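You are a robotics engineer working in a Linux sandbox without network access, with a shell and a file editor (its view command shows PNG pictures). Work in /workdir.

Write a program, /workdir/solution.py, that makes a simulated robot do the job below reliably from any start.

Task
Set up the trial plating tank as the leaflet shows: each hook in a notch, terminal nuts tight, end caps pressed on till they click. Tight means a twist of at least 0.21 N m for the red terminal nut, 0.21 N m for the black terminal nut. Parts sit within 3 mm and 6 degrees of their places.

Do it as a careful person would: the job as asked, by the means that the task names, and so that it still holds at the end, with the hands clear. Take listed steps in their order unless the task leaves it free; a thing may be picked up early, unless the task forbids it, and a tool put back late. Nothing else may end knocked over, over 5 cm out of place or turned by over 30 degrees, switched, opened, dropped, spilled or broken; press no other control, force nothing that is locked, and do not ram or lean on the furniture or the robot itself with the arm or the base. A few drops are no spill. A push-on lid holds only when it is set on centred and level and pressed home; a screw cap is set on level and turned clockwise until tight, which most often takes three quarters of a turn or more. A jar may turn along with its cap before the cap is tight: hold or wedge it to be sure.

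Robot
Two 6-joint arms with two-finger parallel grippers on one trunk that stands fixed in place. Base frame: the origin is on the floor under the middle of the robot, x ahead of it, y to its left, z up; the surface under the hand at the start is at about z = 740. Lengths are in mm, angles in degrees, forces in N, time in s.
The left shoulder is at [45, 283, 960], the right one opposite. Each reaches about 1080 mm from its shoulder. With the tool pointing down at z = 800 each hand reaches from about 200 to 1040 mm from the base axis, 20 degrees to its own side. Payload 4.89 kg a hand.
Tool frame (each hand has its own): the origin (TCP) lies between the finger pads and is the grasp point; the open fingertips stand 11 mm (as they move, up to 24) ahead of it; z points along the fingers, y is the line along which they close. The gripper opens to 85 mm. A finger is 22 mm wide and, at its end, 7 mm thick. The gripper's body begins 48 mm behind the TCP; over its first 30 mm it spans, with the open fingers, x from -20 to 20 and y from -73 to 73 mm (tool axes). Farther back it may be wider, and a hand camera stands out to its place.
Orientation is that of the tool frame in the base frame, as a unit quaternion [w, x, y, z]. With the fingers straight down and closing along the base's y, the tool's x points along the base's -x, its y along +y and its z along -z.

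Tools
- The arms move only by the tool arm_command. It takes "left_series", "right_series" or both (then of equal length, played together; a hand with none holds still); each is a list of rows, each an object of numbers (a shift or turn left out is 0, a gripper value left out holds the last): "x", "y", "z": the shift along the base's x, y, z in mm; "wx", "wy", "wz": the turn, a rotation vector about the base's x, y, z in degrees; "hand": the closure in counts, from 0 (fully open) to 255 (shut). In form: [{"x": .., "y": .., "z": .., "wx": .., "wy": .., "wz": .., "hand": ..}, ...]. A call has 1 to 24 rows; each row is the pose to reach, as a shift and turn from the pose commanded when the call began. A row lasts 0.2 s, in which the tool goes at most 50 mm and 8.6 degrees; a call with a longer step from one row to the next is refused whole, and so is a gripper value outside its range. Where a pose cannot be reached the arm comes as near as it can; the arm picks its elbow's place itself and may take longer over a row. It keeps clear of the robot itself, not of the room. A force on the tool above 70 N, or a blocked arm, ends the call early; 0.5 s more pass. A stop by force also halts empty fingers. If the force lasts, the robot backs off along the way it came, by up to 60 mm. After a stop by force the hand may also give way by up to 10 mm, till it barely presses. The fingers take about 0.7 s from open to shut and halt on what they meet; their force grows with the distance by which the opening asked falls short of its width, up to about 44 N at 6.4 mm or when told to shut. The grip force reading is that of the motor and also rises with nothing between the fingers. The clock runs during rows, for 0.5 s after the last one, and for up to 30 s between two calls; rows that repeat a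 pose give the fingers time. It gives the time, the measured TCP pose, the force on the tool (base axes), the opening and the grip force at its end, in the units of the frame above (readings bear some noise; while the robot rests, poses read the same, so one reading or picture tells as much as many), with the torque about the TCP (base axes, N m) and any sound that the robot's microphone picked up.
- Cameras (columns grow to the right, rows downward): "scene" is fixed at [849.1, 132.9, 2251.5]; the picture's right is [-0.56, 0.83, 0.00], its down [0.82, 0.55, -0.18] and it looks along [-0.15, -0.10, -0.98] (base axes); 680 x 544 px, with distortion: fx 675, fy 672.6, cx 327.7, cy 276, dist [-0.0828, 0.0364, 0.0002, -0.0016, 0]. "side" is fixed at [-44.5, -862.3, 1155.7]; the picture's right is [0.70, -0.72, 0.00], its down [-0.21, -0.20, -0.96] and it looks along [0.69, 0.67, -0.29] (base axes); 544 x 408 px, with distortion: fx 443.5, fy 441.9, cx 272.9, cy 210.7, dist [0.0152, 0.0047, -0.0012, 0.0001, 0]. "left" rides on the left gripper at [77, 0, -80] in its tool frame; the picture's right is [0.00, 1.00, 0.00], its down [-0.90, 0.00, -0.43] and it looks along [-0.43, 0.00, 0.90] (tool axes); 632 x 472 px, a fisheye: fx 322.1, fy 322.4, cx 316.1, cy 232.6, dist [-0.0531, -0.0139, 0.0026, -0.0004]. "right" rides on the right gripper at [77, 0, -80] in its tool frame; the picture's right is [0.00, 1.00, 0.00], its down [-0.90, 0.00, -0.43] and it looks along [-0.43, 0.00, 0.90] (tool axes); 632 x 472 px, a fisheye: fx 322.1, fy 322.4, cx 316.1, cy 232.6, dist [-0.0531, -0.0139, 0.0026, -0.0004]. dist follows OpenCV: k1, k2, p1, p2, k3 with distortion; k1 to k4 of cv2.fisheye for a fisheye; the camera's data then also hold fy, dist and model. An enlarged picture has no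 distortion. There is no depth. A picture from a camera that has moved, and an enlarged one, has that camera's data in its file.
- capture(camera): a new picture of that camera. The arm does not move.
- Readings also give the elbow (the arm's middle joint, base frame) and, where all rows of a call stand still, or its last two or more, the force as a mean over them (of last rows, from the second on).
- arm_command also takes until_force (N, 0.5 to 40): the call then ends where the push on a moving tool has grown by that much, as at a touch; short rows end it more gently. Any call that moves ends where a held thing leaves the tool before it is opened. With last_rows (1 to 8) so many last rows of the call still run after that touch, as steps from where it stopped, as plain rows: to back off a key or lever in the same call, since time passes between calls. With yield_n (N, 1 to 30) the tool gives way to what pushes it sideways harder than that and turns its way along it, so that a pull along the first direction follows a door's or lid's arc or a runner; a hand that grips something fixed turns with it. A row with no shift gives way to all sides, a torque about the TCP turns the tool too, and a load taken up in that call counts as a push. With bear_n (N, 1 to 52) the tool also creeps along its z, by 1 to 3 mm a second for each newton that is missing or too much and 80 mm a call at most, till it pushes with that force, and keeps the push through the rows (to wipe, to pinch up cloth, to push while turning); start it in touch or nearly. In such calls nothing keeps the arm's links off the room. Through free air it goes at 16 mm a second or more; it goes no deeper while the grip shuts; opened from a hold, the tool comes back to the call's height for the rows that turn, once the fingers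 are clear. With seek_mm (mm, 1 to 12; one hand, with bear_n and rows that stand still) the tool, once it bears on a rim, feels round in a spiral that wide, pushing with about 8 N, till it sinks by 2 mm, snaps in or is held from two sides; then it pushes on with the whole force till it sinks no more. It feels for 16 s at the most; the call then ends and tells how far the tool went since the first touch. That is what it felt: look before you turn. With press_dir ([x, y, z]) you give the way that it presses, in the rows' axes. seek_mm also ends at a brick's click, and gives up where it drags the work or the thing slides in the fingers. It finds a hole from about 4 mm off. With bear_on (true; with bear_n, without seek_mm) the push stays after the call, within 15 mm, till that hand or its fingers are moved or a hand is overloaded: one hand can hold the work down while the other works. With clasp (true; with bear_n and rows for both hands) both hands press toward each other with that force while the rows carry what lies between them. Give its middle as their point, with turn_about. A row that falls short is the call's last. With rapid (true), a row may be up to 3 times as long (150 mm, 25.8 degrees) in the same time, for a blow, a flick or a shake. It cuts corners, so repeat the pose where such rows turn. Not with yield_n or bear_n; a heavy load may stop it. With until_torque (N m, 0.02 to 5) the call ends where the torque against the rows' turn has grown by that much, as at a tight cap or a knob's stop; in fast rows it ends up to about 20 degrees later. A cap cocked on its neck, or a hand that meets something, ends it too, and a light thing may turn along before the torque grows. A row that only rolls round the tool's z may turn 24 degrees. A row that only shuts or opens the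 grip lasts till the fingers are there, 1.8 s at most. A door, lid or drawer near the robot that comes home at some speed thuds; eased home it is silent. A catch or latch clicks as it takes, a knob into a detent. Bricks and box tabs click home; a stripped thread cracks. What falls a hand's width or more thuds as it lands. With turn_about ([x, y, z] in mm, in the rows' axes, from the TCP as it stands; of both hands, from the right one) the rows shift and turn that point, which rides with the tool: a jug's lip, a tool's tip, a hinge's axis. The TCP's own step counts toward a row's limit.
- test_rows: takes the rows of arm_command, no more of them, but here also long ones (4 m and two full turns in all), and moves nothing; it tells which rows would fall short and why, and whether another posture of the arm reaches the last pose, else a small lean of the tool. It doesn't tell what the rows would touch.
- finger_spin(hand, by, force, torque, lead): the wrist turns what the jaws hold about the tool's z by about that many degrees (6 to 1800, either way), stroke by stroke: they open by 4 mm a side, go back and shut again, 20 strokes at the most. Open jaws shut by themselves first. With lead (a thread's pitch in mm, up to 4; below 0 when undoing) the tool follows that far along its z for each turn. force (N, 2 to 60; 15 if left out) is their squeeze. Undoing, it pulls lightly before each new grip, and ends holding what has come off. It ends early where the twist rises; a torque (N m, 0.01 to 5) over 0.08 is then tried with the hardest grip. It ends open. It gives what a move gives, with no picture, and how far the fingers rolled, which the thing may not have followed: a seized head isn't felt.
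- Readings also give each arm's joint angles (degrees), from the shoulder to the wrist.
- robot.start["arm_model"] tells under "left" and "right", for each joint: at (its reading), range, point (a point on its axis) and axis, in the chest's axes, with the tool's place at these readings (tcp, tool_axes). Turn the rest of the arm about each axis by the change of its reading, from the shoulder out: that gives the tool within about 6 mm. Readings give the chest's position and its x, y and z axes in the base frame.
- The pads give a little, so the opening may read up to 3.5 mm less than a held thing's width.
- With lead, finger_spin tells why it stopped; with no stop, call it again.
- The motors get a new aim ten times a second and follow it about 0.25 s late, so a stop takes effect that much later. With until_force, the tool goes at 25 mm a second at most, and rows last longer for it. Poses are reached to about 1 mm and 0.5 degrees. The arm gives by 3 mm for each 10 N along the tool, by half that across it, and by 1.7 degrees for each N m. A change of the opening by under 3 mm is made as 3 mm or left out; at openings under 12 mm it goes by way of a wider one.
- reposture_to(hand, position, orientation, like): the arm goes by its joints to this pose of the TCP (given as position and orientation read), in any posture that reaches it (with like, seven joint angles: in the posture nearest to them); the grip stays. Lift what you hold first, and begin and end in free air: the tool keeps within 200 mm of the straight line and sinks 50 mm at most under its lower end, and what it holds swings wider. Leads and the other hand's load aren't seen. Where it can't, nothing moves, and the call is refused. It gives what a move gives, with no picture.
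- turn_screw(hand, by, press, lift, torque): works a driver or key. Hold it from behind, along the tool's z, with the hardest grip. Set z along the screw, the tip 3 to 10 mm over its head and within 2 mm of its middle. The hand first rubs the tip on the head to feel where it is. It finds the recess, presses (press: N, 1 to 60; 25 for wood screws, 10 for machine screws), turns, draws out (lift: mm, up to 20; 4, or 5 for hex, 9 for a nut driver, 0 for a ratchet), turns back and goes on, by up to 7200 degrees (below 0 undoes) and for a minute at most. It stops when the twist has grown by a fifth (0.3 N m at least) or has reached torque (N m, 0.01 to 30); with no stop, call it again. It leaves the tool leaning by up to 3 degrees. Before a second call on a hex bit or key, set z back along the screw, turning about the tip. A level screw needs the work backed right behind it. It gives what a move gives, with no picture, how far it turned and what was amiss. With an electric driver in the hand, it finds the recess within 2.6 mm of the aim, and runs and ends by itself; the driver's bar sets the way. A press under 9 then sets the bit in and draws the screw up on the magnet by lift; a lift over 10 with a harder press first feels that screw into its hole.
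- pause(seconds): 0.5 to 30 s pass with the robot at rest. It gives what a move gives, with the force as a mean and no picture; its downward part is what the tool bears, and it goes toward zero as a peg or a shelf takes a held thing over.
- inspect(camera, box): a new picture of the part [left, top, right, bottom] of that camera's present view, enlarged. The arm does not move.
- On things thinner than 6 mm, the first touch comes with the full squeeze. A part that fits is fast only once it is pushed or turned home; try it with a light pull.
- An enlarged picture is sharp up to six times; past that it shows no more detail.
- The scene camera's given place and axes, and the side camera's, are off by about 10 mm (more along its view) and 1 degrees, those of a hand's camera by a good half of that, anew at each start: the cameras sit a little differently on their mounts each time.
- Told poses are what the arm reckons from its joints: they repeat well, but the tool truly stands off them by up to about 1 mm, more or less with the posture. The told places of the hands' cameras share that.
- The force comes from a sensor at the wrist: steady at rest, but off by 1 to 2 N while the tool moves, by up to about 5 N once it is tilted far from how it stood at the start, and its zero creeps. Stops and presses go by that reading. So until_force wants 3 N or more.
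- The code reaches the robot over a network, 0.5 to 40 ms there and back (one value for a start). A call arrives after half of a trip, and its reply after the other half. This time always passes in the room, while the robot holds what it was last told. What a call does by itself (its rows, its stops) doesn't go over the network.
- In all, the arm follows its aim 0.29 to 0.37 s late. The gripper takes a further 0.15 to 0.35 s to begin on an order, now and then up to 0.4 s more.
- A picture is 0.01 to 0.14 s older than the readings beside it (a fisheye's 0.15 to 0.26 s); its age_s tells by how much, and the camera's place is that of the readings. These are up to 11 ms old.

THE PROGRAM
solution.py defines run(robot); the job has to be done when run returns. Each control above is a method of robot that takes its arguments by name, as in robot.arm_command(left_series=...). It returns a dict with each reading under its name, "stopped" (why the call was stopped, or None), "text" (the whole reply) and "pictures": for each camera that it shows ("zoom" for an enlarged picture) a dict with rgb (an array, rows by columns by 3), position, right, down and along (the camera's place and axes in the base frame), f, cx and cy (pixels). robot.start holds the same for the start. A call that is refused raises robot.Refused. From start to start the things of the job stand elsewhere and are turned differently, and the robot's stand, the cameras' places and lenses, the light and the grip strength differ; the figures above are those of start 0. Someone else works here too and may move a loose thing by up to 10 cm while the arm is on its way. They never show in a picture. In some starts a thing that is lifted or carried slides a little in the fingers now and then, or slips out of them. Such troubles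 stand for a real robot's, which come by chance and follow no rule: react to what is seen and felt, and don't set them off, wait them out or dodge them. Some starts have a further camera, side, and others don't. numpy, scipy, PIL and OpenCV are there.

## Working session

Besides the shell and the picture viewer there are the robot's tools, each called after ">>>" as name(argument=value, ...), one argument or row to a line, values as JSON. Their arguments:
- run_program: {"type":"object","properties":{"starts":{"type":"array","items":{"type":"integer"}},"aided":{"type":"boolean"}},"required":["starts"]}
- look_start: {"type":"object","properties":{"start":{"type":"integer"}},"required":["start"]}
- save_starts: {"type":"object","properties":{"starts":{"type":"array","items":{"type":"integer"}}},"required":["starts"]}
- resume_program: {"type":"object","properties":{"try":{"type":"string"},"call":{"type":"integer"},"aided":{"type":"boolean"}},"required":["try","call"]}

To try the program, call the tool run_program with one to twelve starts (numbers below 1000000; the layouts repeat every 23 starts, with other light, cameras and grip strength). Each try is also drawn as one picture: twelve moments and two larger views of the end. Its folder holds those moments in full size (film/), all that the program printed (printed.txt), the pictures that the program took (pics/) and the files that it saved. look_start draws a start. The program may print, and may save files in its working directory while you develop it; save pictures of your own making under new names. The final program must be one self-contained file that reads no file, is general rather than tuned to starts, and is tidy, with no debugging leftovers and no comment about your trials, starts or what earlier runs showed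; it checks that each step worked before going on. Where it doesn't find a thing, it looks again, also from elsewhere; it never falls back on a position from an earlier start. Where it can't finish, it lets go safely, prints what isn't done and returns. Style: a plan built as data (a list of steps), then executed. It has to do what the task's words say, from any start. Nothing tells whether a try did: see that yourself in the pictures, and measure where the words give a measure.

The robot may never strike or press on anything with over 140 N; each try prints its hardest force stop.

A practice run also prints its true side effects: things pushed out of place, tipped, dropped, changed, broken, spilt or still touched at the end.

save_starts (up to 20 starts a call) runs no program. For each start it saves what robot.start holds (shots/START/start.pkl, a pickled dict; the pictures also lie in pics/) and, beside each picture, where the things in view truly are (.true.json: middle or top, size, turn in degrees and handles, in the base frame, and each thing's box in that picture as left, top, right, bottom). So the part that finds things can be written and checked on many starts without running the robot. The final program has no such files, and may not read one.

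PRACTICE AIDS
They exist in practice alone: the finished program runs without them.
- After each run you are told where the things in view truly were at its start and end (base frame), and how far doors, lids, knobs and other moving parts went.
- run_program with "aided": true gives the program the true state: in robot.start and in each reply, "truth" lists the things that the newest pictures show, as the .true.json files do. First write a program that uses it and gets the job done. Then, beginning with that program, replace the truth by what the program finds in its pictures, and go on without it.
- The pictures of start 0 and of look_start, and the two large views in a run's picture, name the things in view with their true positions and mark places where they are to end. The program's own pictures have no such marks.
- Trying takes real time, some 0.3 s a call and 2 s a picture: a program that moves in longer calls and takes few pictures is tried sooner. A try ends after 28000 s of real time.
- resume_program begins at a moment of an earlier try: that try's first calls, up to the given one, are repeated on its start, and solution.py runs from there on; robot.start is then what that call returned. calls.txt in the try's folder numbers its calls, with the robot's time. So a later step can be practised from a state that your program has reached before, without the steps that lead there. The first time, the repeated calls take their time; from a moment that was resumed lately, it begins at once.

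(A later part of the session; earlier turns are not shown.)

```bash
cd /workdir && cat src/40_arm*
```

```text
# ---------------------------------------------------------------------------------------------
# An arm: its build, its moves and its camera
# ---------------------------------------------------------------------------------------------

UPPER_ARM, FOREARM, WRIST_OFFSET, WRIST_LINK, TOOL_LENGTH = 425.0, 392.0, 133.3, 100.0, 242.0
DOWN = np.diag([-1.0, 1.0, -1.0])
MOUNT = pose(frame((-0.4305, 0, 0.9026), EY), (77, 0, -80))
WIDE_OPEN, STAND_OFF, LOW_CARRY, LINKS = 85.0, 70.0, 70.0, 14
COUNTS = ((0, 18.4, 45.2, 85.2), (255, 200, 120, 0))
BODY_BALLS = np.array(
    [(0, 0, z, 39) for z in range(-115, -300, -25)] + [(0, 0, -TOOL_LENGTH, 50)]
    + [(x, y, -62, 14) for x in (-3, 3) for y in (-12, 0, 12)] + [(0, y, -84, 24) for y in (-22, 0, 22)]
    + [(-41, y, z, 16) for y in (-7, 7) for z in (-92, -108)] + [(82, 0, -98, 22), (62, 0, -104, 15), (45, 0, -108, 15)],
    float)


@cache
def gripper_balls(opening, fine=False):
    """Balls (x, y, z, radius in the tool frame) that fill the fingers, their links and the body."""
    h, tip = opening / 2, finger_reach(opening)
    elbow = [np.interp(opening, (0, 18, 45, 85), v) for v in ((55, 58, 61, 63), (-64, -68, -75, -88))]
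    links = [np.linspace(a, b, n) for a, b, n in (((h + 7.5, tip - 45), (12.5, -77), 5), (elbow, (35, -92), 3),
                                                  ((h + 7.5, tip - 45), (h + 27, tip - 50), 3),
                                                  ((h + 27, tip - 50), elbow, 5))]
    if fine:
        half = [(x, h + 3.5, tip - z, 3.5) for x in np.linspace(-7.5, 7.5, 4) for z in np.linspace(3.5, 35, 7)]
        half += [(x, h + y, tip - 1, 1) for x in np.linspace(-8, 8, 5) for y in (1, 6)]
        half += [(x, h + 9.5, tip - z, 4.3) for x in (-3, 3) for z in np.linspace(10, 42, 6)]
        half += [(x, y, z, 8.5) for x in (-13, 0, 13) for y, z in np.vstack(links)]
    else:
        half = [(x, h + 5, tip - z, 9) for x in (-5, 5) for z in (6, 18, 30)]
        half += [(0, y, z, 20) for y, z in (links[0][1], links[3][0], links[3][-1])]
    return np.vstack([half, np.array(half) * (1, -1, 1, 1), BODY_BALLS + (0, 0, 0, 3 * fine)])


class Arm:
    """rig holds the robot, the latest readings, the world and both arms. held is the part in the
    fingers, grip its pose in the tool frame and width its size between the pads; the grip is firm
    if it is known well enough to seat the part. claims are tool poses that the other arm keeps off."""

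    def __init__(self, rig, name):
        self.rig, self.name, self.side = rig, name, 1 if name == "right" else -1
        start = rig.robot.start
        self.base = np.add(start["chest position"], start["arm_model"][name]["point"][0])
        self.limits = np.delete(np.array(start["arm_model"][name]["range"]), 2, 0).T + [[6], [-6]]
        self.limits[1, 0], self.limits[0, 2], self.limits[:, 4] = 60, 14, (22, 158)
        self.lens = {key: value for key, value in start["pictures"][name].items() if key != "rgb"}
        self.mount, self.zeros, self.cast = MOUNT, np.zeros(6), np.ones(3)
        self.held, self.grip, self.width, self.firm, self.snagged, self.claims = None, None, 0.0, False, False, []
        self.home = pose(DOWN, (400, -560 * self.side, 1130))

    @property
    def other(self):
        return next(arm for arm in self.rig.arms if arm is not self)

    def reading(self, key):
        return np.array(self.rig.readings[f"{self.name}_{key}"], float)

    @property
    def opening(self):
        return float(self.reading("opening"))

    @property
    def holds(self):
        """Is there anything between the shut fingers?"""
        self.rig.rest()
        return self.opening > min(self.width / 3, 2)

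    @property
    def hand(self):
        return Thing("fingers", finger_shape(round(self.opening)), self.pose)

    @property
    def load(self):
        """The held part, at the pose that it has now."""
        return Thing(self.held.kind, self.held.shape, self.pose @ self.grip)

    @property
    def pose(self):
        R = Rotation.from_quat(self.reading("orientation"), scalar_first=True).as_matrix()
        return self.corrected(pose(R, self.reading("position")))

    def corrected(self, told):
        """Where the tool stands when the arm reckons it at this pose, given the errors of the joints' zeros."""
        return self.frames(self.solve(told) + self.zeros)[0]

    # --- kinematics, elbow up

    def solve(self, T):
        z = T[..., :3, 2]
        wrist = T[..., :3, 3] - TOOL_LENGTH * z - self.base
        swing = np.degrees(np.arctan2(wrist[..., 1], wrist[..., 0])
                           - self.side * np.arcsin(np.minimum(WRIST_OFFSET / norm(wrist[..., :2]), 1)))
        out, across = bearing(swing), bearing(swing + 90)
        link = unit(cross(z, across))
        r, h = ((wrist - WRIST_LINK * link) * out).sum(-1), wrist[..., 2] - WRIST_LINK * link[..., 2]
        elbow = np.arccos(np.clip((r * r + h * h - UPPER_ARM ** 2 - FOREARM ** 2) / (2 * UPPER_ARM * FOREARM), -1, 1))
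        lift = np.arctan2(r, h) - np.arctan2(FOREARM * np.sin(elbow), UPPER_ARM + FOREARM * np.cos(elbow))
        pitch = np.degrees(lift + elbow - np.arctan2((link * out).sum(-1), link[..., 2])) + 90
        roll = np.degrees(np.arctan2((link * T[..., :3, 1]).sum(-1), -(link * T[..., :3, 0]).sum(-1)))
        return np.stack([self.side * swing, np.degrees(lift), np.degrees(elbow), (pitch + 76) % 360 - 76,
                         angle_between(z, self.side * across), self.side * roll], -1)

    def joints(self, T):
        """Joint angles for tool poses; NaN where they are out of reach."""
        q = self.solve(T)
        return np.where(((q > self.limits[0]) & (q < self.limits[1])).all(-1, keepdims=True), q, np.nan)

    def reaches(self, T):
        return np.isfinite(self.joints(T)[..., 0])

    def frames(self, q):
        """Tool poses for joint angles, and balls (centres, radii) that fill the arm's links."""
        out, inward = bearing(self.side * q[..., 0]), self.side * bearing(self.side * q[..., 0] + 90)

        def leaning(degrees):
            return out * np.sin(np.radians(degrees))[..., None] + EZ * np.cos(np.radians(degrees))[..., None]

        elbow = self.base + UPPER_ARM * leaning(q[..., 1])
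        knuckle = elbow + FOREARM * leaning(q[..., 1] + q[..., 2])
        pitch = q[..., 1] + q[..., 2] - q[..., 3] + 90
        link, joint = leaning(pitch), knuckle + WRIST_OFFSET * inward
        lean, roll = np.radians(q[..., 4:5]), np.radians(self.side * q[..., 5:])
        z = inward * np.cos(lean) + leaning(pitch + 90) * np.sin(lean)
        x = -link * np.cos(roll) - cross(z, link) * np.sin(roll)
        balls = [(elbow + (knuckle - elbow) * s, 72 - 16 * s) for s in np.linspace(0, 1, 8)]
        balls += [(elbow + 138 * inward, 70), (knuckle - 25 * inward, 54), (knuckle + 60 * inward, 46), (joint, 50),
                  (joint - 30 * link, 46), (joint + 50 * link, 44)]
        centres, radii = zip(*balls)
        return pose(frame(z, x), joint + WRIST_LINK * link + TOOL_LENGTH * z), np.stack(centres, -2), np.array(radii)

    def balls(self, q, opening=None, load=True):
        """Coarse balls over the whole arm and what it holds."""
        T, links, radii = self.frames(q)
        local = gripper_balls(round(self.opening) if opening is None else opening)
        if self.held and load:
            skin = apply(self.grip, self.held.shape.sparse_skin)
            local = np.vstack([local, np.c_[skin, np.full(len(skin), 3.0)]])
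        return np.concatenate([links, apply(T, local[:, :3])], -2), np.r_[radii, local[:, 3]]

    @property
    def angles(self):
        return self.solve(self.pose)

    def clearance(self, q, mind_other=True, opening=None, skip=None, links_only=False):
        """How far the arm stays off everything at these joint angles; negative if out of reach.
        With things to skip, what it holds is left out too."""
        result, valid = np.full(len(q), -99.0), np.isfinite(q[:, 0])
        if valid.any():
            centres, radii = self.frames(q[valid])[1:] if links_only else self.balls(q[valid], opening, skip is None)
            gap = np.minimum(self.rig.world.clearance(centres, radii, skip or ()), (centres[:, 9:, 0] - radii[9:] - 90).min(1))
            if mind_other:
                gap = np.minimum(gap, self.off_other(centres, radii))
            result[valid] = gap
        return result

    def off_other(self, centres, radii):
        """How far sets of balls stay off the other arm."""
        others, sizes = self.other.balls(self.other.solve(np.array([self.other.pose, *self.other.claims])))
        apart = np.min([(cdist(centres.reshape(-1, 3), one) - sizes).min(1) for one in others], 0)
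        return (apart.reshape(len(centres), -1) - radii).min(1)

    # --- moves

    def command(self, rows, **options):
        reply = self.rig.call("arm_command", **{f"{self.name}_series": rows}, **options)
        return reply["stopped"]

    def follow(self, poses, **options):
        """Go through the poses, a row each. Tells why the arm stopped early, if it did."""
        for first in range(0, len(poses), 24):
            here = self.pose
            rows = [dict(zip(("x", "y", "z", "wx", "wy", "wz"),
                             np.r_[T[:3, 3] - here[:3, 3], rotvec(T[:3, :3] @ here[:3, :3].T)].tolist()))
                    for T in poses[first:first + 24]]
            stopped = self.command(rows, **options)
            if stopped:
                return stopped
        return None

    def miss(self, T):
        return differ(T, self.pose)

    def glide(self, poses, **options):
        stopped = self.follow(poses, **options)
        if stopped or max(self.miss(poses[-1])) > 6:
            raise Setback(f"the {self.name} arm did not get there ({stopped})")

    def line(self, T, step=30.0):
        self.glide(between(self.pose, T, step, 7))

    def feel(self, poses, force):
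        """Go slowly through the poses until the tool meets something. Gives what is left of the way."""
        stopped = self.follow(poses, until_force=force)
        if stopped and "was asked" not in stopped:
            raise Setback(f"the {self.name} arm was {stopped}")
        return self.miss(poses[-1])[0]

    def creep(self, T, force, step=5.0):
        return self.feel(between(self.pose, T, step, 2), force)

    def relax(self):
        """Give way till the tool no longer pushes."""
        self.command([{}] * 6, yield_n=3)

    def back_off(self):
        self.creep(self.pose @ shift(z=-STAND_OFF), 12)

    def settle(self, T, within=0.3):
        """Take out what is left of the way to T."""
        for _ in range(3):
            distance, angle = self.miss(T)
            if distance < within and angle < within / 2:
                return
            self.line(T)

    def sweep(self, a, b, step=15.0):
        """Joint angles from a to b, so close that no part of the tool goes much over step at a time."""
        q = np.linspace(a, b, 12)
        T = self.frames(q)[0]
        turns = norm(rotvec(T[1:, :3, :3] @ np.swapaxes(T[:-1, :3, :3], 1, 2)))
        count = np.maximum(norm(np.diff(T[:, :3, 3], axis=0)), 5.5 * turns).max() * 11 / step
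        return np.linspace(a, b, int(count) + 2)[1:]

    def round_tank(self, T):
        """The tool, turned as at T, at places that put the held part round the tank and over its
        height. For a small part there are low places too, also beside T."""
        if not self.held:
            return []
        world, part = self.rig.world, Thing(self.held.kind, self.held.shape, T @ self.grip)
        places = apply(world.tank.pose, [(x, y, 0) for x in (-190, 0, 190) for y in (-180, -20, 140) if x or y != -20])
        places[:, 2] = part.middle[2] + max(0, world.top + POST_TOP + 45 - part.skin[:, 2].min())
        if part.kind in SMALL:
            beside = part.middle + np.vstack([radius * bearing(np.arange(radius, radius + 360, 60)) for radius in (60, 110)])
            places = np.vstack([places, beside, np.vstack([places, beside]) * (1, 1, 0) + (world.top + LOW_CARRY) * EZ])
        return moved(T, places - part.middle)

    def roadmap(self, goal, ends, margin):
        """Free joint angles, the two ends first, and the cost of going from each to each. A held
        part had better stay over the open bench, and a small one, which would bounce, low over it."""
        random, spots = self.rig.random, [pose(DOWN, (x, y * self.side, 1130)) for x in (400, 550) for y in (-500, -250, 0)]
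        for T in (self.pose, goal):
            spots += [moved(T, (-back, 0, up)) for up in (0, 40, 100, 200) for back in (0, 100) if up or back]
            spots += [moved(T, (-200, 0, 300)), T @ shift(z=-50), T @ shift(z=-130), *self.round_tank(T)]
            spots += list(moved(T, random.normal((0, 0, 30), 35, (30 * (margin < 6), 3))))
        nodes = np.vstack([self.joints(np.array(spots)), ends.mean(0) + random.normal(0, 30, (40, 6)),
                           *(end + random.normal(0, 12, (10, 6)) for end in ends)])
        nodes = nodes[((nodes > self.limits[0]) & (nodes < self.limits[1])).all(1)]
        nodes = np.vstack([ends, nodes[self.clearance(nodes) > margin]])
        cost = cdist(*[nodes * (1, 1, 1, 0.6, 0.6, 0.4)] * 2) + 3
        if self.held:
            places = self.frames(np.linspace(nodes[:, None], nodes, 8))[0][..., :3, :] @ self.grip @ [*self.held.shape.middle, 1]
            fall = np.maximum(places[..., 2] - self.rig.world.top, LOW_CARRY) * (self.held.kind in SMALL)
            cost *= 1 + (5 * self.rig.world.perilous(places) + (fall / 110) ** 2).mean(0)
        return nodes, cost

    def route(self, goal):
        """Joint angles to pass on a free way to the goal: the shortest path through a lazily tested roadmap."""
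        ends = np.array([self.angles, self.joints(goal)])
        if not np.isfinite(ends).all():
            raise Setback(f"the {self.name} arm cannot reach that")
        for margin in np.minimum((20, 8, 5, 3), self.clearance(ends).min()) - 1.5:
            (nodes, cost), free = self.roadmap(goal, ends, margin), set()
            for _ in range(200):
                length, before = dijkstra(cost, indices=0, return_predecessors=True)
                if not np.isfinite(length[1]):
                    break
                path = [1]
                while path[0]:
                    path.insert(0, before[path[0]])
                for a, b in zip(path, path[1:]):
                    if (a, b) not in free and self.clearance(self.sweep(nodes[a], nodes[b])).min() < margin:
                        cost[a, b] = cost[b, a] = np.inf
                        break
                    free.add((a, b))
                else:
                    return nodes[path]
        raise Setback(f"no free way for the {self.name} arm")

    def travel(self, goal):
        """Go to a pose round whatever is in the way; the other arm makes room if its hand is empty."""
        if not self.other.held and self.crowds(goal):
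            self.other.park()
        self.go_by(self.route(goal))

    def go_by(self, path):
        """Follow a path of joint angles. A bar may swing in the fingers, so the arm feels its way with one."""
        legs = [self.sweep(a, b, 32 if self.held else 42) for a, b in zip(path, path[1:])]
        poses = self.frames(np.vstack([np.vstack([leg, leg[-1:]]) for leg in legs])[:-1])[0]
        if not (self.held and self.held.kind in BARS):
            return self.glide(poses)
        poses = np.concatenate([self.pose[None], poses])
        try:
            self.glide(poses[1:], until_force=8)
        except Setback:
            reached, self.snagged = norm(poses[:, :3, 3] - self.pose[:3, 3]).argmin(), True
            self.follow(between(self.pose, poses[max(reached - 1, 0)]))
            raise

    def crowds(self, goal):
        return self.reaches(goal) and self.off_other(*self.balls(self.sweep(self.angles, self.joints(goal), 60))).min() < 120

    @property
    def parked(self):
        return max(self.miss(self.home)) < 10

    def park(self):
        """Get out of the way, if there is a free way to do so."""
        if not self.parked:
            with suppress(Setback):
                self.go_by(self.route(self.home))

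    def spread(self, opening):
        self.command([{"hand": float(np.round(np.interp(opening, *COUNTS)))}])

    def reopen(self, opening):
        """Bring the empty fingers to an opening, elsewhere if they might catch on anything here."""
        widths = np.linspace(self.opening, opening, 5)
        if np.ptp(widths) > 3 and min(self.clearance(self.angles[None], True, round(width))[0] for width in widths) < 5:
            self.park()
        self.spread(opening)

    # --- pictures

    def picture(self, points=None, margin=10.0, window=(150, 130, 482, 136)):
        """An enlarged picture round the points, or else of a wide window that leaves the fingers out."""
        if points is not None:
            p = apply(inverse(self.pose @ self.mount), points)
            off_axis = np.arctan2(norm(p[:, :2]), p[:, 2])[:, None]
            bent = off_axis * np.polyval([*self.lens["dist"][::-1], 1], off_axis ** 2)
            pixels = unit(p[:, :2]) * bent * self.lens["f"] + (self.lens["cx"], self.lens["cy"])
            middle, half = (pixels.max(0) + pixels.min(0)) / 2, np.maximum(np.ptp(pixels, axis=0) / 2 + margin, 50)
            half = np.minimum(half, 190)
            middle = np.clip(middle, half, np.array([631, 471]) - half)
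            window = [*(middle - half), *(middle + half)]
        self.rig.rest()
        picture = self.rig.robot.inspect(camera=self.name, box=[int(v) for v in window])["pictures"]["zoom"]
        axes = frame(picture["along"], picture["right"])
        view = View(picture, self.name, pose(axes @ MOUNT[:3, :3].T, self.reading("position")), self.cast)
        view.blinds = [self.hand, self.other.hand]
        self.place(view)
        return view

    def place(self, view):
        view.blinds[0].pose = self.corrected(view.told)
        view.pose = view.blinds[0].pose @ self.mount

    def aimed(self, eyes, targets, headings, above=8.0):
        """Tool poses with the camera at the eyes and the targets that far above its axis; the
        tops of the pictures lie away from the headings."""
        down = bearing(headings) + 0.5 * EZ
        along = unit(targets - eyes)
        camera = pose(frame(along, cross(down, along)), eyes) @ turn(EX, -above)
        return camera @ inverse(self.mount)


class Rig:
    def __init__(self, robot):
        self.robot, self.readings, self.rested, self.heard = robot, robot.start, True, ""
        self.world, self.random = World(), np.random.default_rng(0)
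        self.arms = [Arm(self, name) for name in HANDS]

    def call(self, name, **arguments):
        try:
            self.readings = getattr(self.robot, name)(**arguments)
        except self.robot.Refused as refusal:
            raise Setback(f"{name} was refused: {refusal}") from None
        self.rested, self.heard = name == "pause", self.heard + str(self.readings.get("heard") or "")
        return self.readings

    def rest(self):
        """Let the arms come to a standstill, so that a picture and its readings agree."""
        if not self.rested:
            self.call("pause", seconds=0.5)
```

```bash
cd /workdir && cat src/60_scout.py && cat src/30_world.py
```

```text
# ---------------------------------------------------------------------------------------------
# Looking: the overview, close looks, and the search for what is missing
# ---------------------------------------------------------------------------------------------

OVERVIEW = {  # the camera's place, the spot of the bench that it looks at, its heading
    "right": [((420, -200, 1200), (560, -150), 0), ((330, -100, 1200), (330, -100), 0),
              ((380, -20, 1170), (600, -130), -20), ((560, 50, 1230), (680, -120), -60),
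              ((620, -150, 1250), (760, -200), -30), ((710, -100, 1260), (880, -170), -20),
              ((750, -330, 1260), (920, -380), 0), ((740, -430, 1260), (900, -620), -30),
              ((740, -620, 1260), (890, -540), 30), ((600, -680, 1220), (880, -620), 10),
              ((620, -620, 1220), (720, -450), 80), ((420, -620, 1170), (600, -420), 60),
              ((560, -480, 1220), (490, -340), 100), ((440, -620, 1200), (330, -600), 100),
              ((520, -720, 1220), (520, -680), 20), ((330, -500, 1200), (350, -620), -20),
              ((400, -500, 1220), (500, -480), 0), ((350, -380, 1170), (600, -330), 30),
              ((450, -300, 1170), (820, -150), 10), ((600, -380, 1250), (760, -400), 0),
              ((480, -330, 1200), (620, -500), -45), ((600, -280, 1220), (480, -280), -70),
              ((330, -250, 1200), (330, -400), -60)],
    "left": [((420, 200, 1200), (560, 200), 0), ((330, 250, 1200), (330, 100), -40), ((380, 20, 1170), (620, 130), 20),
             ((560, -50, 1230), (700, 120), 60), ((560, 160, 1220), (490, 20), -100), ((450, 200, 1170), (820, 50), -10),
             ((620, 150, 1250), (760, 200), 30), ((720, 130, 1260), (870, 130), 20), ((720, 330, 1260), (880, 500), 40),
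             ((600, 380, 1250), (760, 330), 0), ((760, 560, 1260), (880, 480), -20), ((620, 600, 1220), (740, 350), -80),
             ((560, 520, 1220), (430, 430), -100), ((520, 650, 1220), (520, 560), -20), ((420, 620, 1170), (620, 380), -60),
             ((330, 480, 1200), (430, 480), 0), ((420, 420, 1200), (350, 420), -40), ((350, 380, 1170), (600, 330), -30),
             ((400, 250, 1200), (400, 450), 70)],
}
SURVEYED = {-1: 740, 1: 600}  # how far to the right and to the left these pictures show the bench well
UNSEEN = Shape([box((200, 1500), 1500, (0, 900)), box((800, 1500), 1500, (0, 1000)), box((880, 1500), 1500, (0, 1120))],
               grain=900)
LIKELY, SURE, CONFIRMED = 0.44, 0.57, 0.46
APART = 330  # how far to either side of the tank other people's things begin
IN_PLACE = (30, 15)  # how far a fixture may be left shifted and turned


def disc(middle, radius):
    return middle + np.vstack([radius * bearing(np.arange(0, 360, 30)), radius / 2 * bearing(np.arange(15, 360, 60)), [0 * EZ]])


class Scout:
    def __init__(self, rig):
        self.rig, self.world, self.combed = rig, rig.world, []

    def missing(self):
        known = [thing.kind for thing in self.world.things] + [arm.held.kind for arm in self.rig.arms if arm.held]
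        counts = {kind: count - known.count(kind) for kind, count in STOCK.items()}
        return {kind: count for kind, count in counts.items() if count > 0}

    @property
    def headroom(self):
        """How high a thing that has not been found may stand."""
        return max((160 if kind in INSTRUMENTS + ("rack", "stand") else 60 for kind in self.missing()), default=0)

    def overview(self, astray=0.0):
        """Pictures of the whole bench, from places that may be that far from the usual ones."""
        views = []
        for arm in self.rig.arms:
            arm.other.park()
            for eye, spot, way in OVERVIEW[arm.name]:
                aside = self.rig.random.uniform(-astray, astray, (2, 3)) * (1, 1, 0)
                with suppress(Setback):
                    arm.travel(arm.aimed(eye + aside[0], (*spot, BENCH) + aside[1], way, 17))
                    views.append(arm.picture())
        return views

    def find_fixtures(self, astray):
        """Start afresh: calibrate the cameras on an overview, and find the large things in it."""
        self.world.things = [Thing("unseen", UNSEEN, np.eye(4))]
        for arm in self.rig.arms:
            arm.mount, arm.zeros = MOUNT, np.zeros(6)
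        views = self.overview(astray)
        calibrate(self.rig.arms, views)
        self.world.things = []
        finder = Finder(self.world, views)
        for kind in FIXTURES[:-1]:
            finder.find(kind, 1, LIKELY)
        return finder

    def survey(self):
        """Find everything, looking again from elsewhere for what is not seen."""
        for astray in (0, 40, 60):
            with suppress(Setback):
                finder = self.find_fixtures(astray)
                if set(self.missing()).isdisjoint(FIXTURES[:-1]):
                    break
        if not self.world.all("tank"):
            raise Impasse("the tank was not found")
        for arm in self.rig.arms:
            arm.cast[:] = colour_cast(self.world, [view for view in finder.views if view.hand == arm.name])
        found = self.harvest(finder, LIKELY)
        finder.find("cradle", 1, LIKELY - 0.05)
        self.note_clutter(finder)
        self.sift(finder, found)
        self.follow_up(finder)
        self.note_clutter(finder)

    def harvest(self, finder, least):
        """Find what is missing in these views; what was found may account for what hid another."""
        found = []
        while True:
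            new = [thing for kind, count in self.missing().items() if kind not in FIXTURES
                   for thing in finder.find(kind, count, least)]
            found += new
            if not any(thing.kind in HANGERS for thing in new):
                return found

    def note_clutter(self, finder):
        """Take strong lines that nothing accounts for as the tops of other things, unless they hang
        in the air over a known one. Tall things near the wall reach back to it."""
        world, (lines, weights) = self.world, finder.unexplained(400)
        points, whose = along_lines(lines, 5)
        height, gap = points[:, 2] - world.top, world.gaps(points, 0, far=200, bench=False, clutter=False)
        apart = (np.abs(points[:, 1] - world.tank.middle[1]) > APART) & (gap > 45)
        apart &= (height < 55) | (points[:, 0] > world.wall - 330)
        least = np.where(apart, 3.2, np.where(height < 30, 6, 20))
        real, aloft = (height > 3) & (gap > 9) & (weights[whose] > least), (height > 40) & (gap > 45)
        low, tall = points[real & ~aloft], points[real & aloft]
        plumb = np.linspace(tall, tall * (1, 1, 0) + world.top * EZ, 30, axis=1)
        tall = tall[world.clearance(plumb, 0, world.all("shelf", "leaflet"), bench=False, clutter=False) > 20]
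        backs = [np.array([x, y, z]) + (back, 0, -drop) for x, y, z in np.unique(tall // 12, axis=0) * 12 + 6
                 for drop in np.arange(0, z - world.top, 20) for back in range(0, 200 if x > world.wall - 260 else 1, 25)]
        backs = np.unique(np.reshape(backs, (-1, 3)) // 8, axis=0) * 8 + 4
        world.clutter = cKDTree(np.vstack([low, tall, backs, *(self.flank(side, tall) for side in SIDES)]))
        world.bystanders = cKDTree(self.bystanders(lines[weights > 15], finder.views))

    def bystanders(self, lines, views):
        """Points on raised lines away from the tank and, as round things leave no lines, round about
        them wherever no view shows the bare bench. Small lots of them are shadows or mistakes."""
        world = self.world
        points = along_lines(lines[lines[..., 2].min(1) > world.top + 6], 4)[0]
        points = points[np.abs(points[:, 1] - world.tank.middle[1]) > APART]
        points = points[world.gaps(points, 0, bench=False, clutter=False) > 4]
        around = np.mgrid[-11:12, -11:12].reshape(2, -1).T
        columns = 3 * np.unique((points[:, None, :2] // 3 + around).reshape(-1, 2), axis=0)
        cells = np.vstack([np.c_[columns, np.full(len(columns), world.top + z)] for z in (15, 19)])
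        tree = cKDTree(np.vstack([points, cells[filled(world, views, cells)]]))
        lots = connected_components(tree.sparse_distance_matrix(tree, 4.5))[1]
        return tree.data[np.bincount(lots)[lots] > 150]

    def flank(self, side, tall):
        """Points that fill one end of the bench, where the overview shows too little: low in
        front, and near the wall as high as a standing card, from the first tall thing on."""
        world, things = self.world, self.world.without(*self.world.all("shelf", "leaflet"))
        reach = max((side * thing.skin[:, 1]).max() for thing in things) + 60
        grid = np.mgrid[world.front:world.wall:30, reach:1100:30, 10:290:30].reshape(3, -1).T
        beyond, tall = grid[:, 1] > SURVEYED[side], tall[(side * tall[:, 1] > reach) & (tall[:, 0] > world.wall - 330)]
        behind = (grid[:, 1] > (side * tall[:, 1]).min(initial=np.inf)) & (grid[:, 0] > tall[:, 0].min(initial=np.inf))
        return grid[behind | beyond & ((grid[:, 2] < 80) | (grid[:, 0] > world.wall - 330))] * (1, side, 1) + world.top * EZ

    def sift(self, finder, found):
        """Look closely at doubtful finds; where one proves false, the next best gets its turn."""
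        for _ in range(4):
            doubtful = sorted((thing for thing in found if thing.score < SURE), key=lambda thing: thing.score)
            if all([self.confirm(thing) for thing in doubtful if thing.score < SURE]):
                return
            found = self.harvest(finder, LIKELY)

    def follow_up(self, finder, wanted=None):
        """Look closely at the likeliest places for what is still missing."""
        x, y = np.meshgrid(np.arange(self.world.front + 20, self.world.wall - 10, 20), np.arange(-760, 560, 20))
        cells = np.c_[x.ravel(), y.ravel(), np.full(x.size, self.world.top + 14)]
        cells = cells[self.world.gaps(cells, 0, bench=False, clutter=False) > 1]
        for shelf in self.world.all("shelf"):
            under = apply(inverse(shelf.pose), cells)
            cells = cells[(under[:, 0] < 60) | (np.abs(under[:, 1]) > 215)]
        blind = np.clip(1 - sum(view.sees(cells, self.world.things) for view in finder.views) / 7, 0.02, 1)
        around = cdist(cells, cells) < 75
        for _ in range(14):
            kinds = [kind for kind in self.missing() if kind not in FIXTURES and wanted in (None, kind)]
            if not kinds:
                self.combed = []
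                return
            lines, weights = finder.lines
            points, whose = along_lines(lines, 5)
            hints = [(points, np.minimum(weights[whose], 8) / 12 * (points[:, 2] < self.world.top + 120))]
            hints += [(spot[None], 14 / (2 + rank)) for kind in kinds if kind in SMALL
                      for rank, spot in enumerate(finder.spots(SPOTS[kind])[:4])]
            signs = sum(((cdist(cells[:, :2], p[:, :2]) < 14) * w).sum(1) for p, w in hints)
            kin = [group for group in (HANGERS + SMALL + ("rack",), INSTRUMENTS + BARS + ("stand",))
                   if set(group) & set(kinds)]
            kin = np.array([thing.middle for thing in self.world.all("tank", *sum(kin, ()))])
            unvisited = 0.12 ** (cdist(cells, np.reshape(self.combed, (-1, 3))) < 85).sum(1)
            promise = (blind + np.minimum(signs, 3)) * unvisited * np.exp(-cdist(cells, kin).min(1) / 130)
            near = around[(around @ promise).argmax()]
            place = np.average(cells[near], 0, promise[near] + 1e-9)
            self.combed.append(place)
            self.comb(place, 85, cells[near][np.argsort(-promise[near])[:24]])

    def comb(self, place, radius, points=None, views=()):
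        """Look at a place from all sides and find what is missing there."""
        ring = disc(place, radius)
        views = list(views) + self.look(ring if points is None else points, 6, ring, views)
        found = self.harvest(Finder(self.world, views), CONFIRMED) if len(views) > 2 else []
        for thing in found:
            if thing.score < SURE - 0.05 and norm(thing.middle - place) > 20:
                self.confirm(thing, False)

    def search(self, kind, place):
        """Find a lost part again: round the place, else in the tank, else over the whole bench."""
        self.comb(np.array([place[0], place[1], self.world.top + 14]), 140)
        if kind in self.missing():
            floor = apply(self.world.tank.pose, [(x, y, 22) for x in range(-105, 106, 35) for y in range(-85, 81, 33)])
            self.comb(floor.mean(0), 125, floor, self.look(floor, 7, disc(floor.mean(0), 125)))
        if kind in self.missing():
            finder = Finder(self.world, self.overview(50))
            self.sift(finder, self.harvest(finder, LIKELY))
            self.follow_up(finder, kind)

    def take_stock(self, place):
        """See where the tank and all loose parts are; those that are gone may be in the way at this place of the tank."""
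        self.relocate(self.world.tank)
        self.mind_rack()
        for part in self.world.loose:
            self.confirm(part, False)
        if set(self.missing()) - set(FIXTURES):
            self.comb(apply(self.world.tank.pose, place), 110)

    def mind_rack(self, place=None):
        """The rack is light and easily pushed: find it again, unless it is far from the place of concern."""
        for rack in self.world.all("rack"):
            if place is None or rack.distance(place)[0] < 120:
                with suppress(Setback):
                    self.relocate(rack)

    def confirm(self, thing, comb=True):
        """Look closely at a thing and mend its pose; if it is not there, forget it and look round."""
        points = apply(thing.pose, thing.shape.points)
        frame_points = np.vstack([points, disc(thing.middle, 45)])
        views, points = [], points[::max(1, len(points) // 40)]
        for count in (3, 2):
            views += self.look(points, count, frame_points, views, (thing,))
            best = Finder(self.world, views).best_twin([thing.kind], thing.pose, (thing,))
            if best.score > CONFIRMED + 0.05 * (count == 3):
                thing.pose, thing.score = best.pose, best.score
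                self.refresh(views, thing)
                return True
        self.world.things.remove(thing)
        if comb:
            self.comb(np.array([*thing.middle[:2], self.world.top + 14]), 110, None, views)
        return False

    def refresh(self, views, but):
        """Mend the poses of the rack and of other loose things where these views show them well."""
        finder = Finder(self.world, views)
        for thing in self.world.all("rack") + self.world.loose:
            points, share = apply(thing.pose, thing.shape.points[::7]), 0.25 if thing.kind == "rack" else 0.6
            if thing is not but and sum(view.sees(points, self.world.without(thing)).mean() > share for view in views) > 2:
                better = finder.tested(thing.kind, thing.pose, thing.kind == "rack", (thing,))
                if better.score > SURE - 0.05:
                    thing.pose, thing.score = better.pose, better.score

    def relocate(self, fixture):
        """Find a fixture again that may have shifted. If it has been pushed far, it must go back."""
        points = apply(fixture.pose, fixture.shape.points[::len(fixture.shape.points) // 60])
        finder = Finder(self.world, self.look(points, 5, np.vstack([points, disc(fixture.middle, 170)]), (), (fixture,)))
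        found = [finder.tested(fixture.kind, finder.tested(fixture.kind, fixture.pose, True, [fixture]).pose, False, [fixture])]
        if found[0].score < LIKELY:
            with self.world.supposing([fixture, *self.world.riders(fixture)]):
                found = finder.find(fixture.kind, 1, LIKELY - 0.1)
        if not found:
            raise Setback(f"the {fixture.kind} was not found again")
        before, T = fixture.pose, found[0].pose
        self.world.carry(fixture, T @ turn(EZ, 180) if fixture.kind == "rack" and T[:3, 0] @ before[:3, 0] < 0 else T)
        if fixture.home is None and not alike(before, fixture.pose, *IN_PLACE):
            fixture.home = before

    def viewpoints(self, arm, points, frame_points, count, earlier, skip=(), hand=None):
        """Tool poses from which an arm's camera sees the points from sides other than those of the
        earlier eyes, and their worth. The other arm's hand may be in the way, and stay there."""
        target = (frame_points.min(0) + frame_points.max(0)) / 2
        ways = np.array([bearing(a) * np.sin(t) + EZ * np.cos(t) for t in np.radians((9, 24, 40, 56))
                         for a in np.arange(0, 360, 60 if t < 0.2 else 24)])
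        nearest = max(230, 2.3 * norm(frame_points - target).max())
        eyes = np.vstack([target + ways * (nearest + further) for further in (0, 100, 220)])
        poses = arm.aimed(eyes[:, None], target, np.arange(0, 360, 45))
        q = arm.joints(poses)
        usable = np.isfinite(q[..., 0]) & (poses[..., 2, 2] < -0.45)
        balls = gripper_balls(round(arm.opening))
        usable &= (apply(poses, balls[:, :3])[..., 2] - balls[:, 3]).min(-1) > self.world.top + self.headroom * (not hand)
        others = [thing for thing in self.world.without(*skip)
                  if thing.kind in FIXTURES + ("leaflet",) or norm(thing.middle - target) < thing.shape.radius + 70]
        seen = np.ones((len(eyes), len(points)), bool)
        for other in others + [hand] * bool(hand):
            local = inverse(other.pose)
            seen &= ~other.shape.hides(np.tile(apply(local, points), (len(eyes), 1)),
                                       np.repeat(apply(local, eyes), len(points), 0)).reshape(seen.shape)
        ways, need = unit(eyes - target), np.ones(len(points))
        merit = (nearest / norm(eyes - target)) ** 0.6 * (0.7 + 0.3 * ways[:, 2])
        for eye in earlier:
            merit *= np.clip(np.sin(np.radians(angle_between(ways, eye - target))) / (0.9 if hand else 0.57), 0.1, 1)
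        chosen, worth, last = [], 0, arm.angles
        while len(chosen) < count and usable.any():
            gain = merit * (seen @ need + 0.01) * usable.any(1)
            k = gain.argmax()
            options = np.nonzero(usable[k])[0]
            gap = arm.clearance(q[k, options], bool(arm.other.held)) - 10 * bool(hand)
            usable[k] = False
            if gap.max() > 18:
                effort = norm((q[k, options] - last) * (1, 1, 1, 1, 1, 0.7)) + 1e3 * (gap < 18) - 4 * gap
                chosen.append(poses[k, options[effort.argmin()]])
                last, worth, need = q[k, options[effort.argmin()]], worth + gain[k], need * np.where(seen[k], 0.65, 1)
                merit *= np.clip(angle_between(ways, ways[k]) / 35, 0.1, 1)
        return chosen, worth

    def look(self, points, count, frame_points=None, earlier=(), skip=()):
        """Pictures of the points from different sides, with the frame's points in them."""
        frame_points = points if frame_points is None else frame_points
        plans = [(arm, *self.viewpoints(arm, points, frame_points, count, [view.eye for view in earlier], skip))
                 for arm in self.rig.arms if not arm.held]
        arm, poses, _ = max(plans, key=lambda plan: plan[2] * (1 if plan[0].parked else 1.15))
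        views = []
        while poses:
            with suppress(Setback):
                arm.travel(poses.pop(int(norm(arm.joints(np.array(poses)) - arm.angles).argmin())))
                views.append(arm.picture(frame_points))
        return views


# ---------------------------------------------------------------------------------------------
# What is known of the bench, for keeping clear of it
# ---------------------------------------------------------------------------------------------

class World:
    """The bench top, the things found on it, and clutter: points on whatever else may stand there.
    The bystanders are points on what surely does."""

    def __init__(self):
        self.top, self.things, self.clutter, self.bystanders = BENCH, [], None, cKDTree(np.zeros((0, 3)))

    def all(self, *kinds):
        return [thing for thing in self.things if thing.kind in kinds]

    @property
    def tank(self):
        return self.all("tank")[0]

    @property
    def wall(self):
        shelves = self.all("shelf")
        return shelves[0].pose[0, 3] + 225 if shelves else self.tank.middle[0] + 400

    @property
    def front(self):
        """Where the bench ends toward the robot."""
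        return self.wall - BENCH_DEPTH

    def in_tank(self, point, height=DECK - 15):
        return bool((np.abs(apply(inverse(self.tank.pose), point)) < (118, 96, height)).all())

    @property
    def strays(self):
        """The loose parts that lie in the tank or on it."""
        places = {part: np.abs(apply(inverse(self.tank.pose), part.middle)) for part in self.loose}
        return [part for part, (x, y, z) in places.items() if self.in_tank(part.middle) or x < 170 and y < 125 and z > DECK - 15]

    def burdens(self, part):
        """The loose parts that lie on a part and would be lifted with it."""
        lifted = part.skin + np.outer((3, 6, 9, 12), EZ)[:, None]
        gaps = {other: other.distance(part.skin).min() for other in self.loose if other is not part}
        return [other for other, gap in gaps.items() if gap < 4 and other.distance(lifted).min() < min(gap, 0) - 0.7]

    def perilous(self, points):
        """From which points a falling part might go into the tank, bounce far, or miss the bench."""
        local = apply(inverse(self.tank.pose), points)
        return (np.abs(local[..., :2] - (0, -20)) < (145, 115)).all(-1) | (local[..., 2] > 290) | (points[..., 0] < self.front + 80)

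    def without(self, *things):
        return [thing for thing in self.things if thing not in things]

    @property
    def loose(self):
        return [thing for thing in self.all(*STOCK) if thing.kind not in FIXTURES and not thing.seat]

    def riders(self, fixture):
        """What goes along when a fixture is slid."""
        seated = [thing for thing in self.things if thing.seat and fixture.kind == "tank"]
        return seated + [part for part in self.loose if fixture.distance(part.skin).min() < 3 and (
            np.abs(apply(inverse(fixture.pose), part.middle)[:2]) < fixture.shape.bounds[1, :2]).all()]

    def carry(self, fixture, T):
        """Give a fixture a new pose, and its riders with it."""
        change = T @ inverse(fixture.pose)
        for thing in [fixture, *self.riders(fixture)]:
            thing.pose = change @ thing.pose

    @contextmanager
    def supposing(self, gone=()):
        """Think some things away for a while; any change of poses meanwhile is undone too."""
        things, poses = self.things, [thing.pose for thing in self.things]
        self.things = self.without(*gone)
        try:
            yield
        finally:
            self.things = things
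            for thing, T in zip(things, poses):
                thing.pose = T

    def gaps(self, centres, radii, skip=(), far=30.0, bench=True, clutter=True):
        """Distance (far at most) from each ball to the nearest obstacle."""
        points = centres.reshape(-1, 3).astype(np.float32)
        sizes = np.broadcast_to(radii, centres.shape[:-1]).ravel().astype(np.float32)
        gap = np.minimum(points[:, 2] - self.top - sizes, far) if bench else np.full(len(points), float(far))
        if not len(points):
            return gap.reshape(centres.shape[:-1])
        low, high = (points - sizes[:, None]).min(0) - far, (points + sizes[:, None]).max(0) + far
        for thing in self.without(*skip):
            half = np.abs(thing.pose[:3, :3]) @ (thing.shape.bounds[1] - thing.shape.middle)
            middle = thing.middle
            if (middle - half > high).any() or (middle + half < low).any():
                continue
            near = np.nonzero(np.abs(points[:, 2] - middle[2]) < half[2] + sizes + far)[0]
            near = near[(np.abs(points[near, :2] - middle[:2]) < half[:2] + sizes[near, None] + far).all(1)]
            if len(near):
                gap[near] = np.minimum(gap[near], thing.distance(points[near]) - sizes[near])
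        if clutter and self.clutter is not None:
            distance = self.clutter.query(points, distance_upper_bound=far + sizes.max())[0]
            gap = np.minimum(gap, distance - sizes)
        return gap.reshape(centres.shape[:-1])

    def clearance(self, centres, radii, skip=(), far=30.0, **options):
        return self.gaps(centres, radii, skip, far, **options).min(-1, initial=far)

    def snags(self, centres, radii):
        """For each set of balls, a cost for touching clutter."""
        return 2.5 * (self.clearance(centres, radii, self.things, 1, bench=False) < 0)

    def intrusion(self, centres, radii):
        """For each set of balls, a cost for coming near bystanders."""
        gap = (self.bystanders.query(centres, distance_upper_bound=30)[0] - radii).min(-1)
        return np.clip(5 - gap, 0, 10)
```

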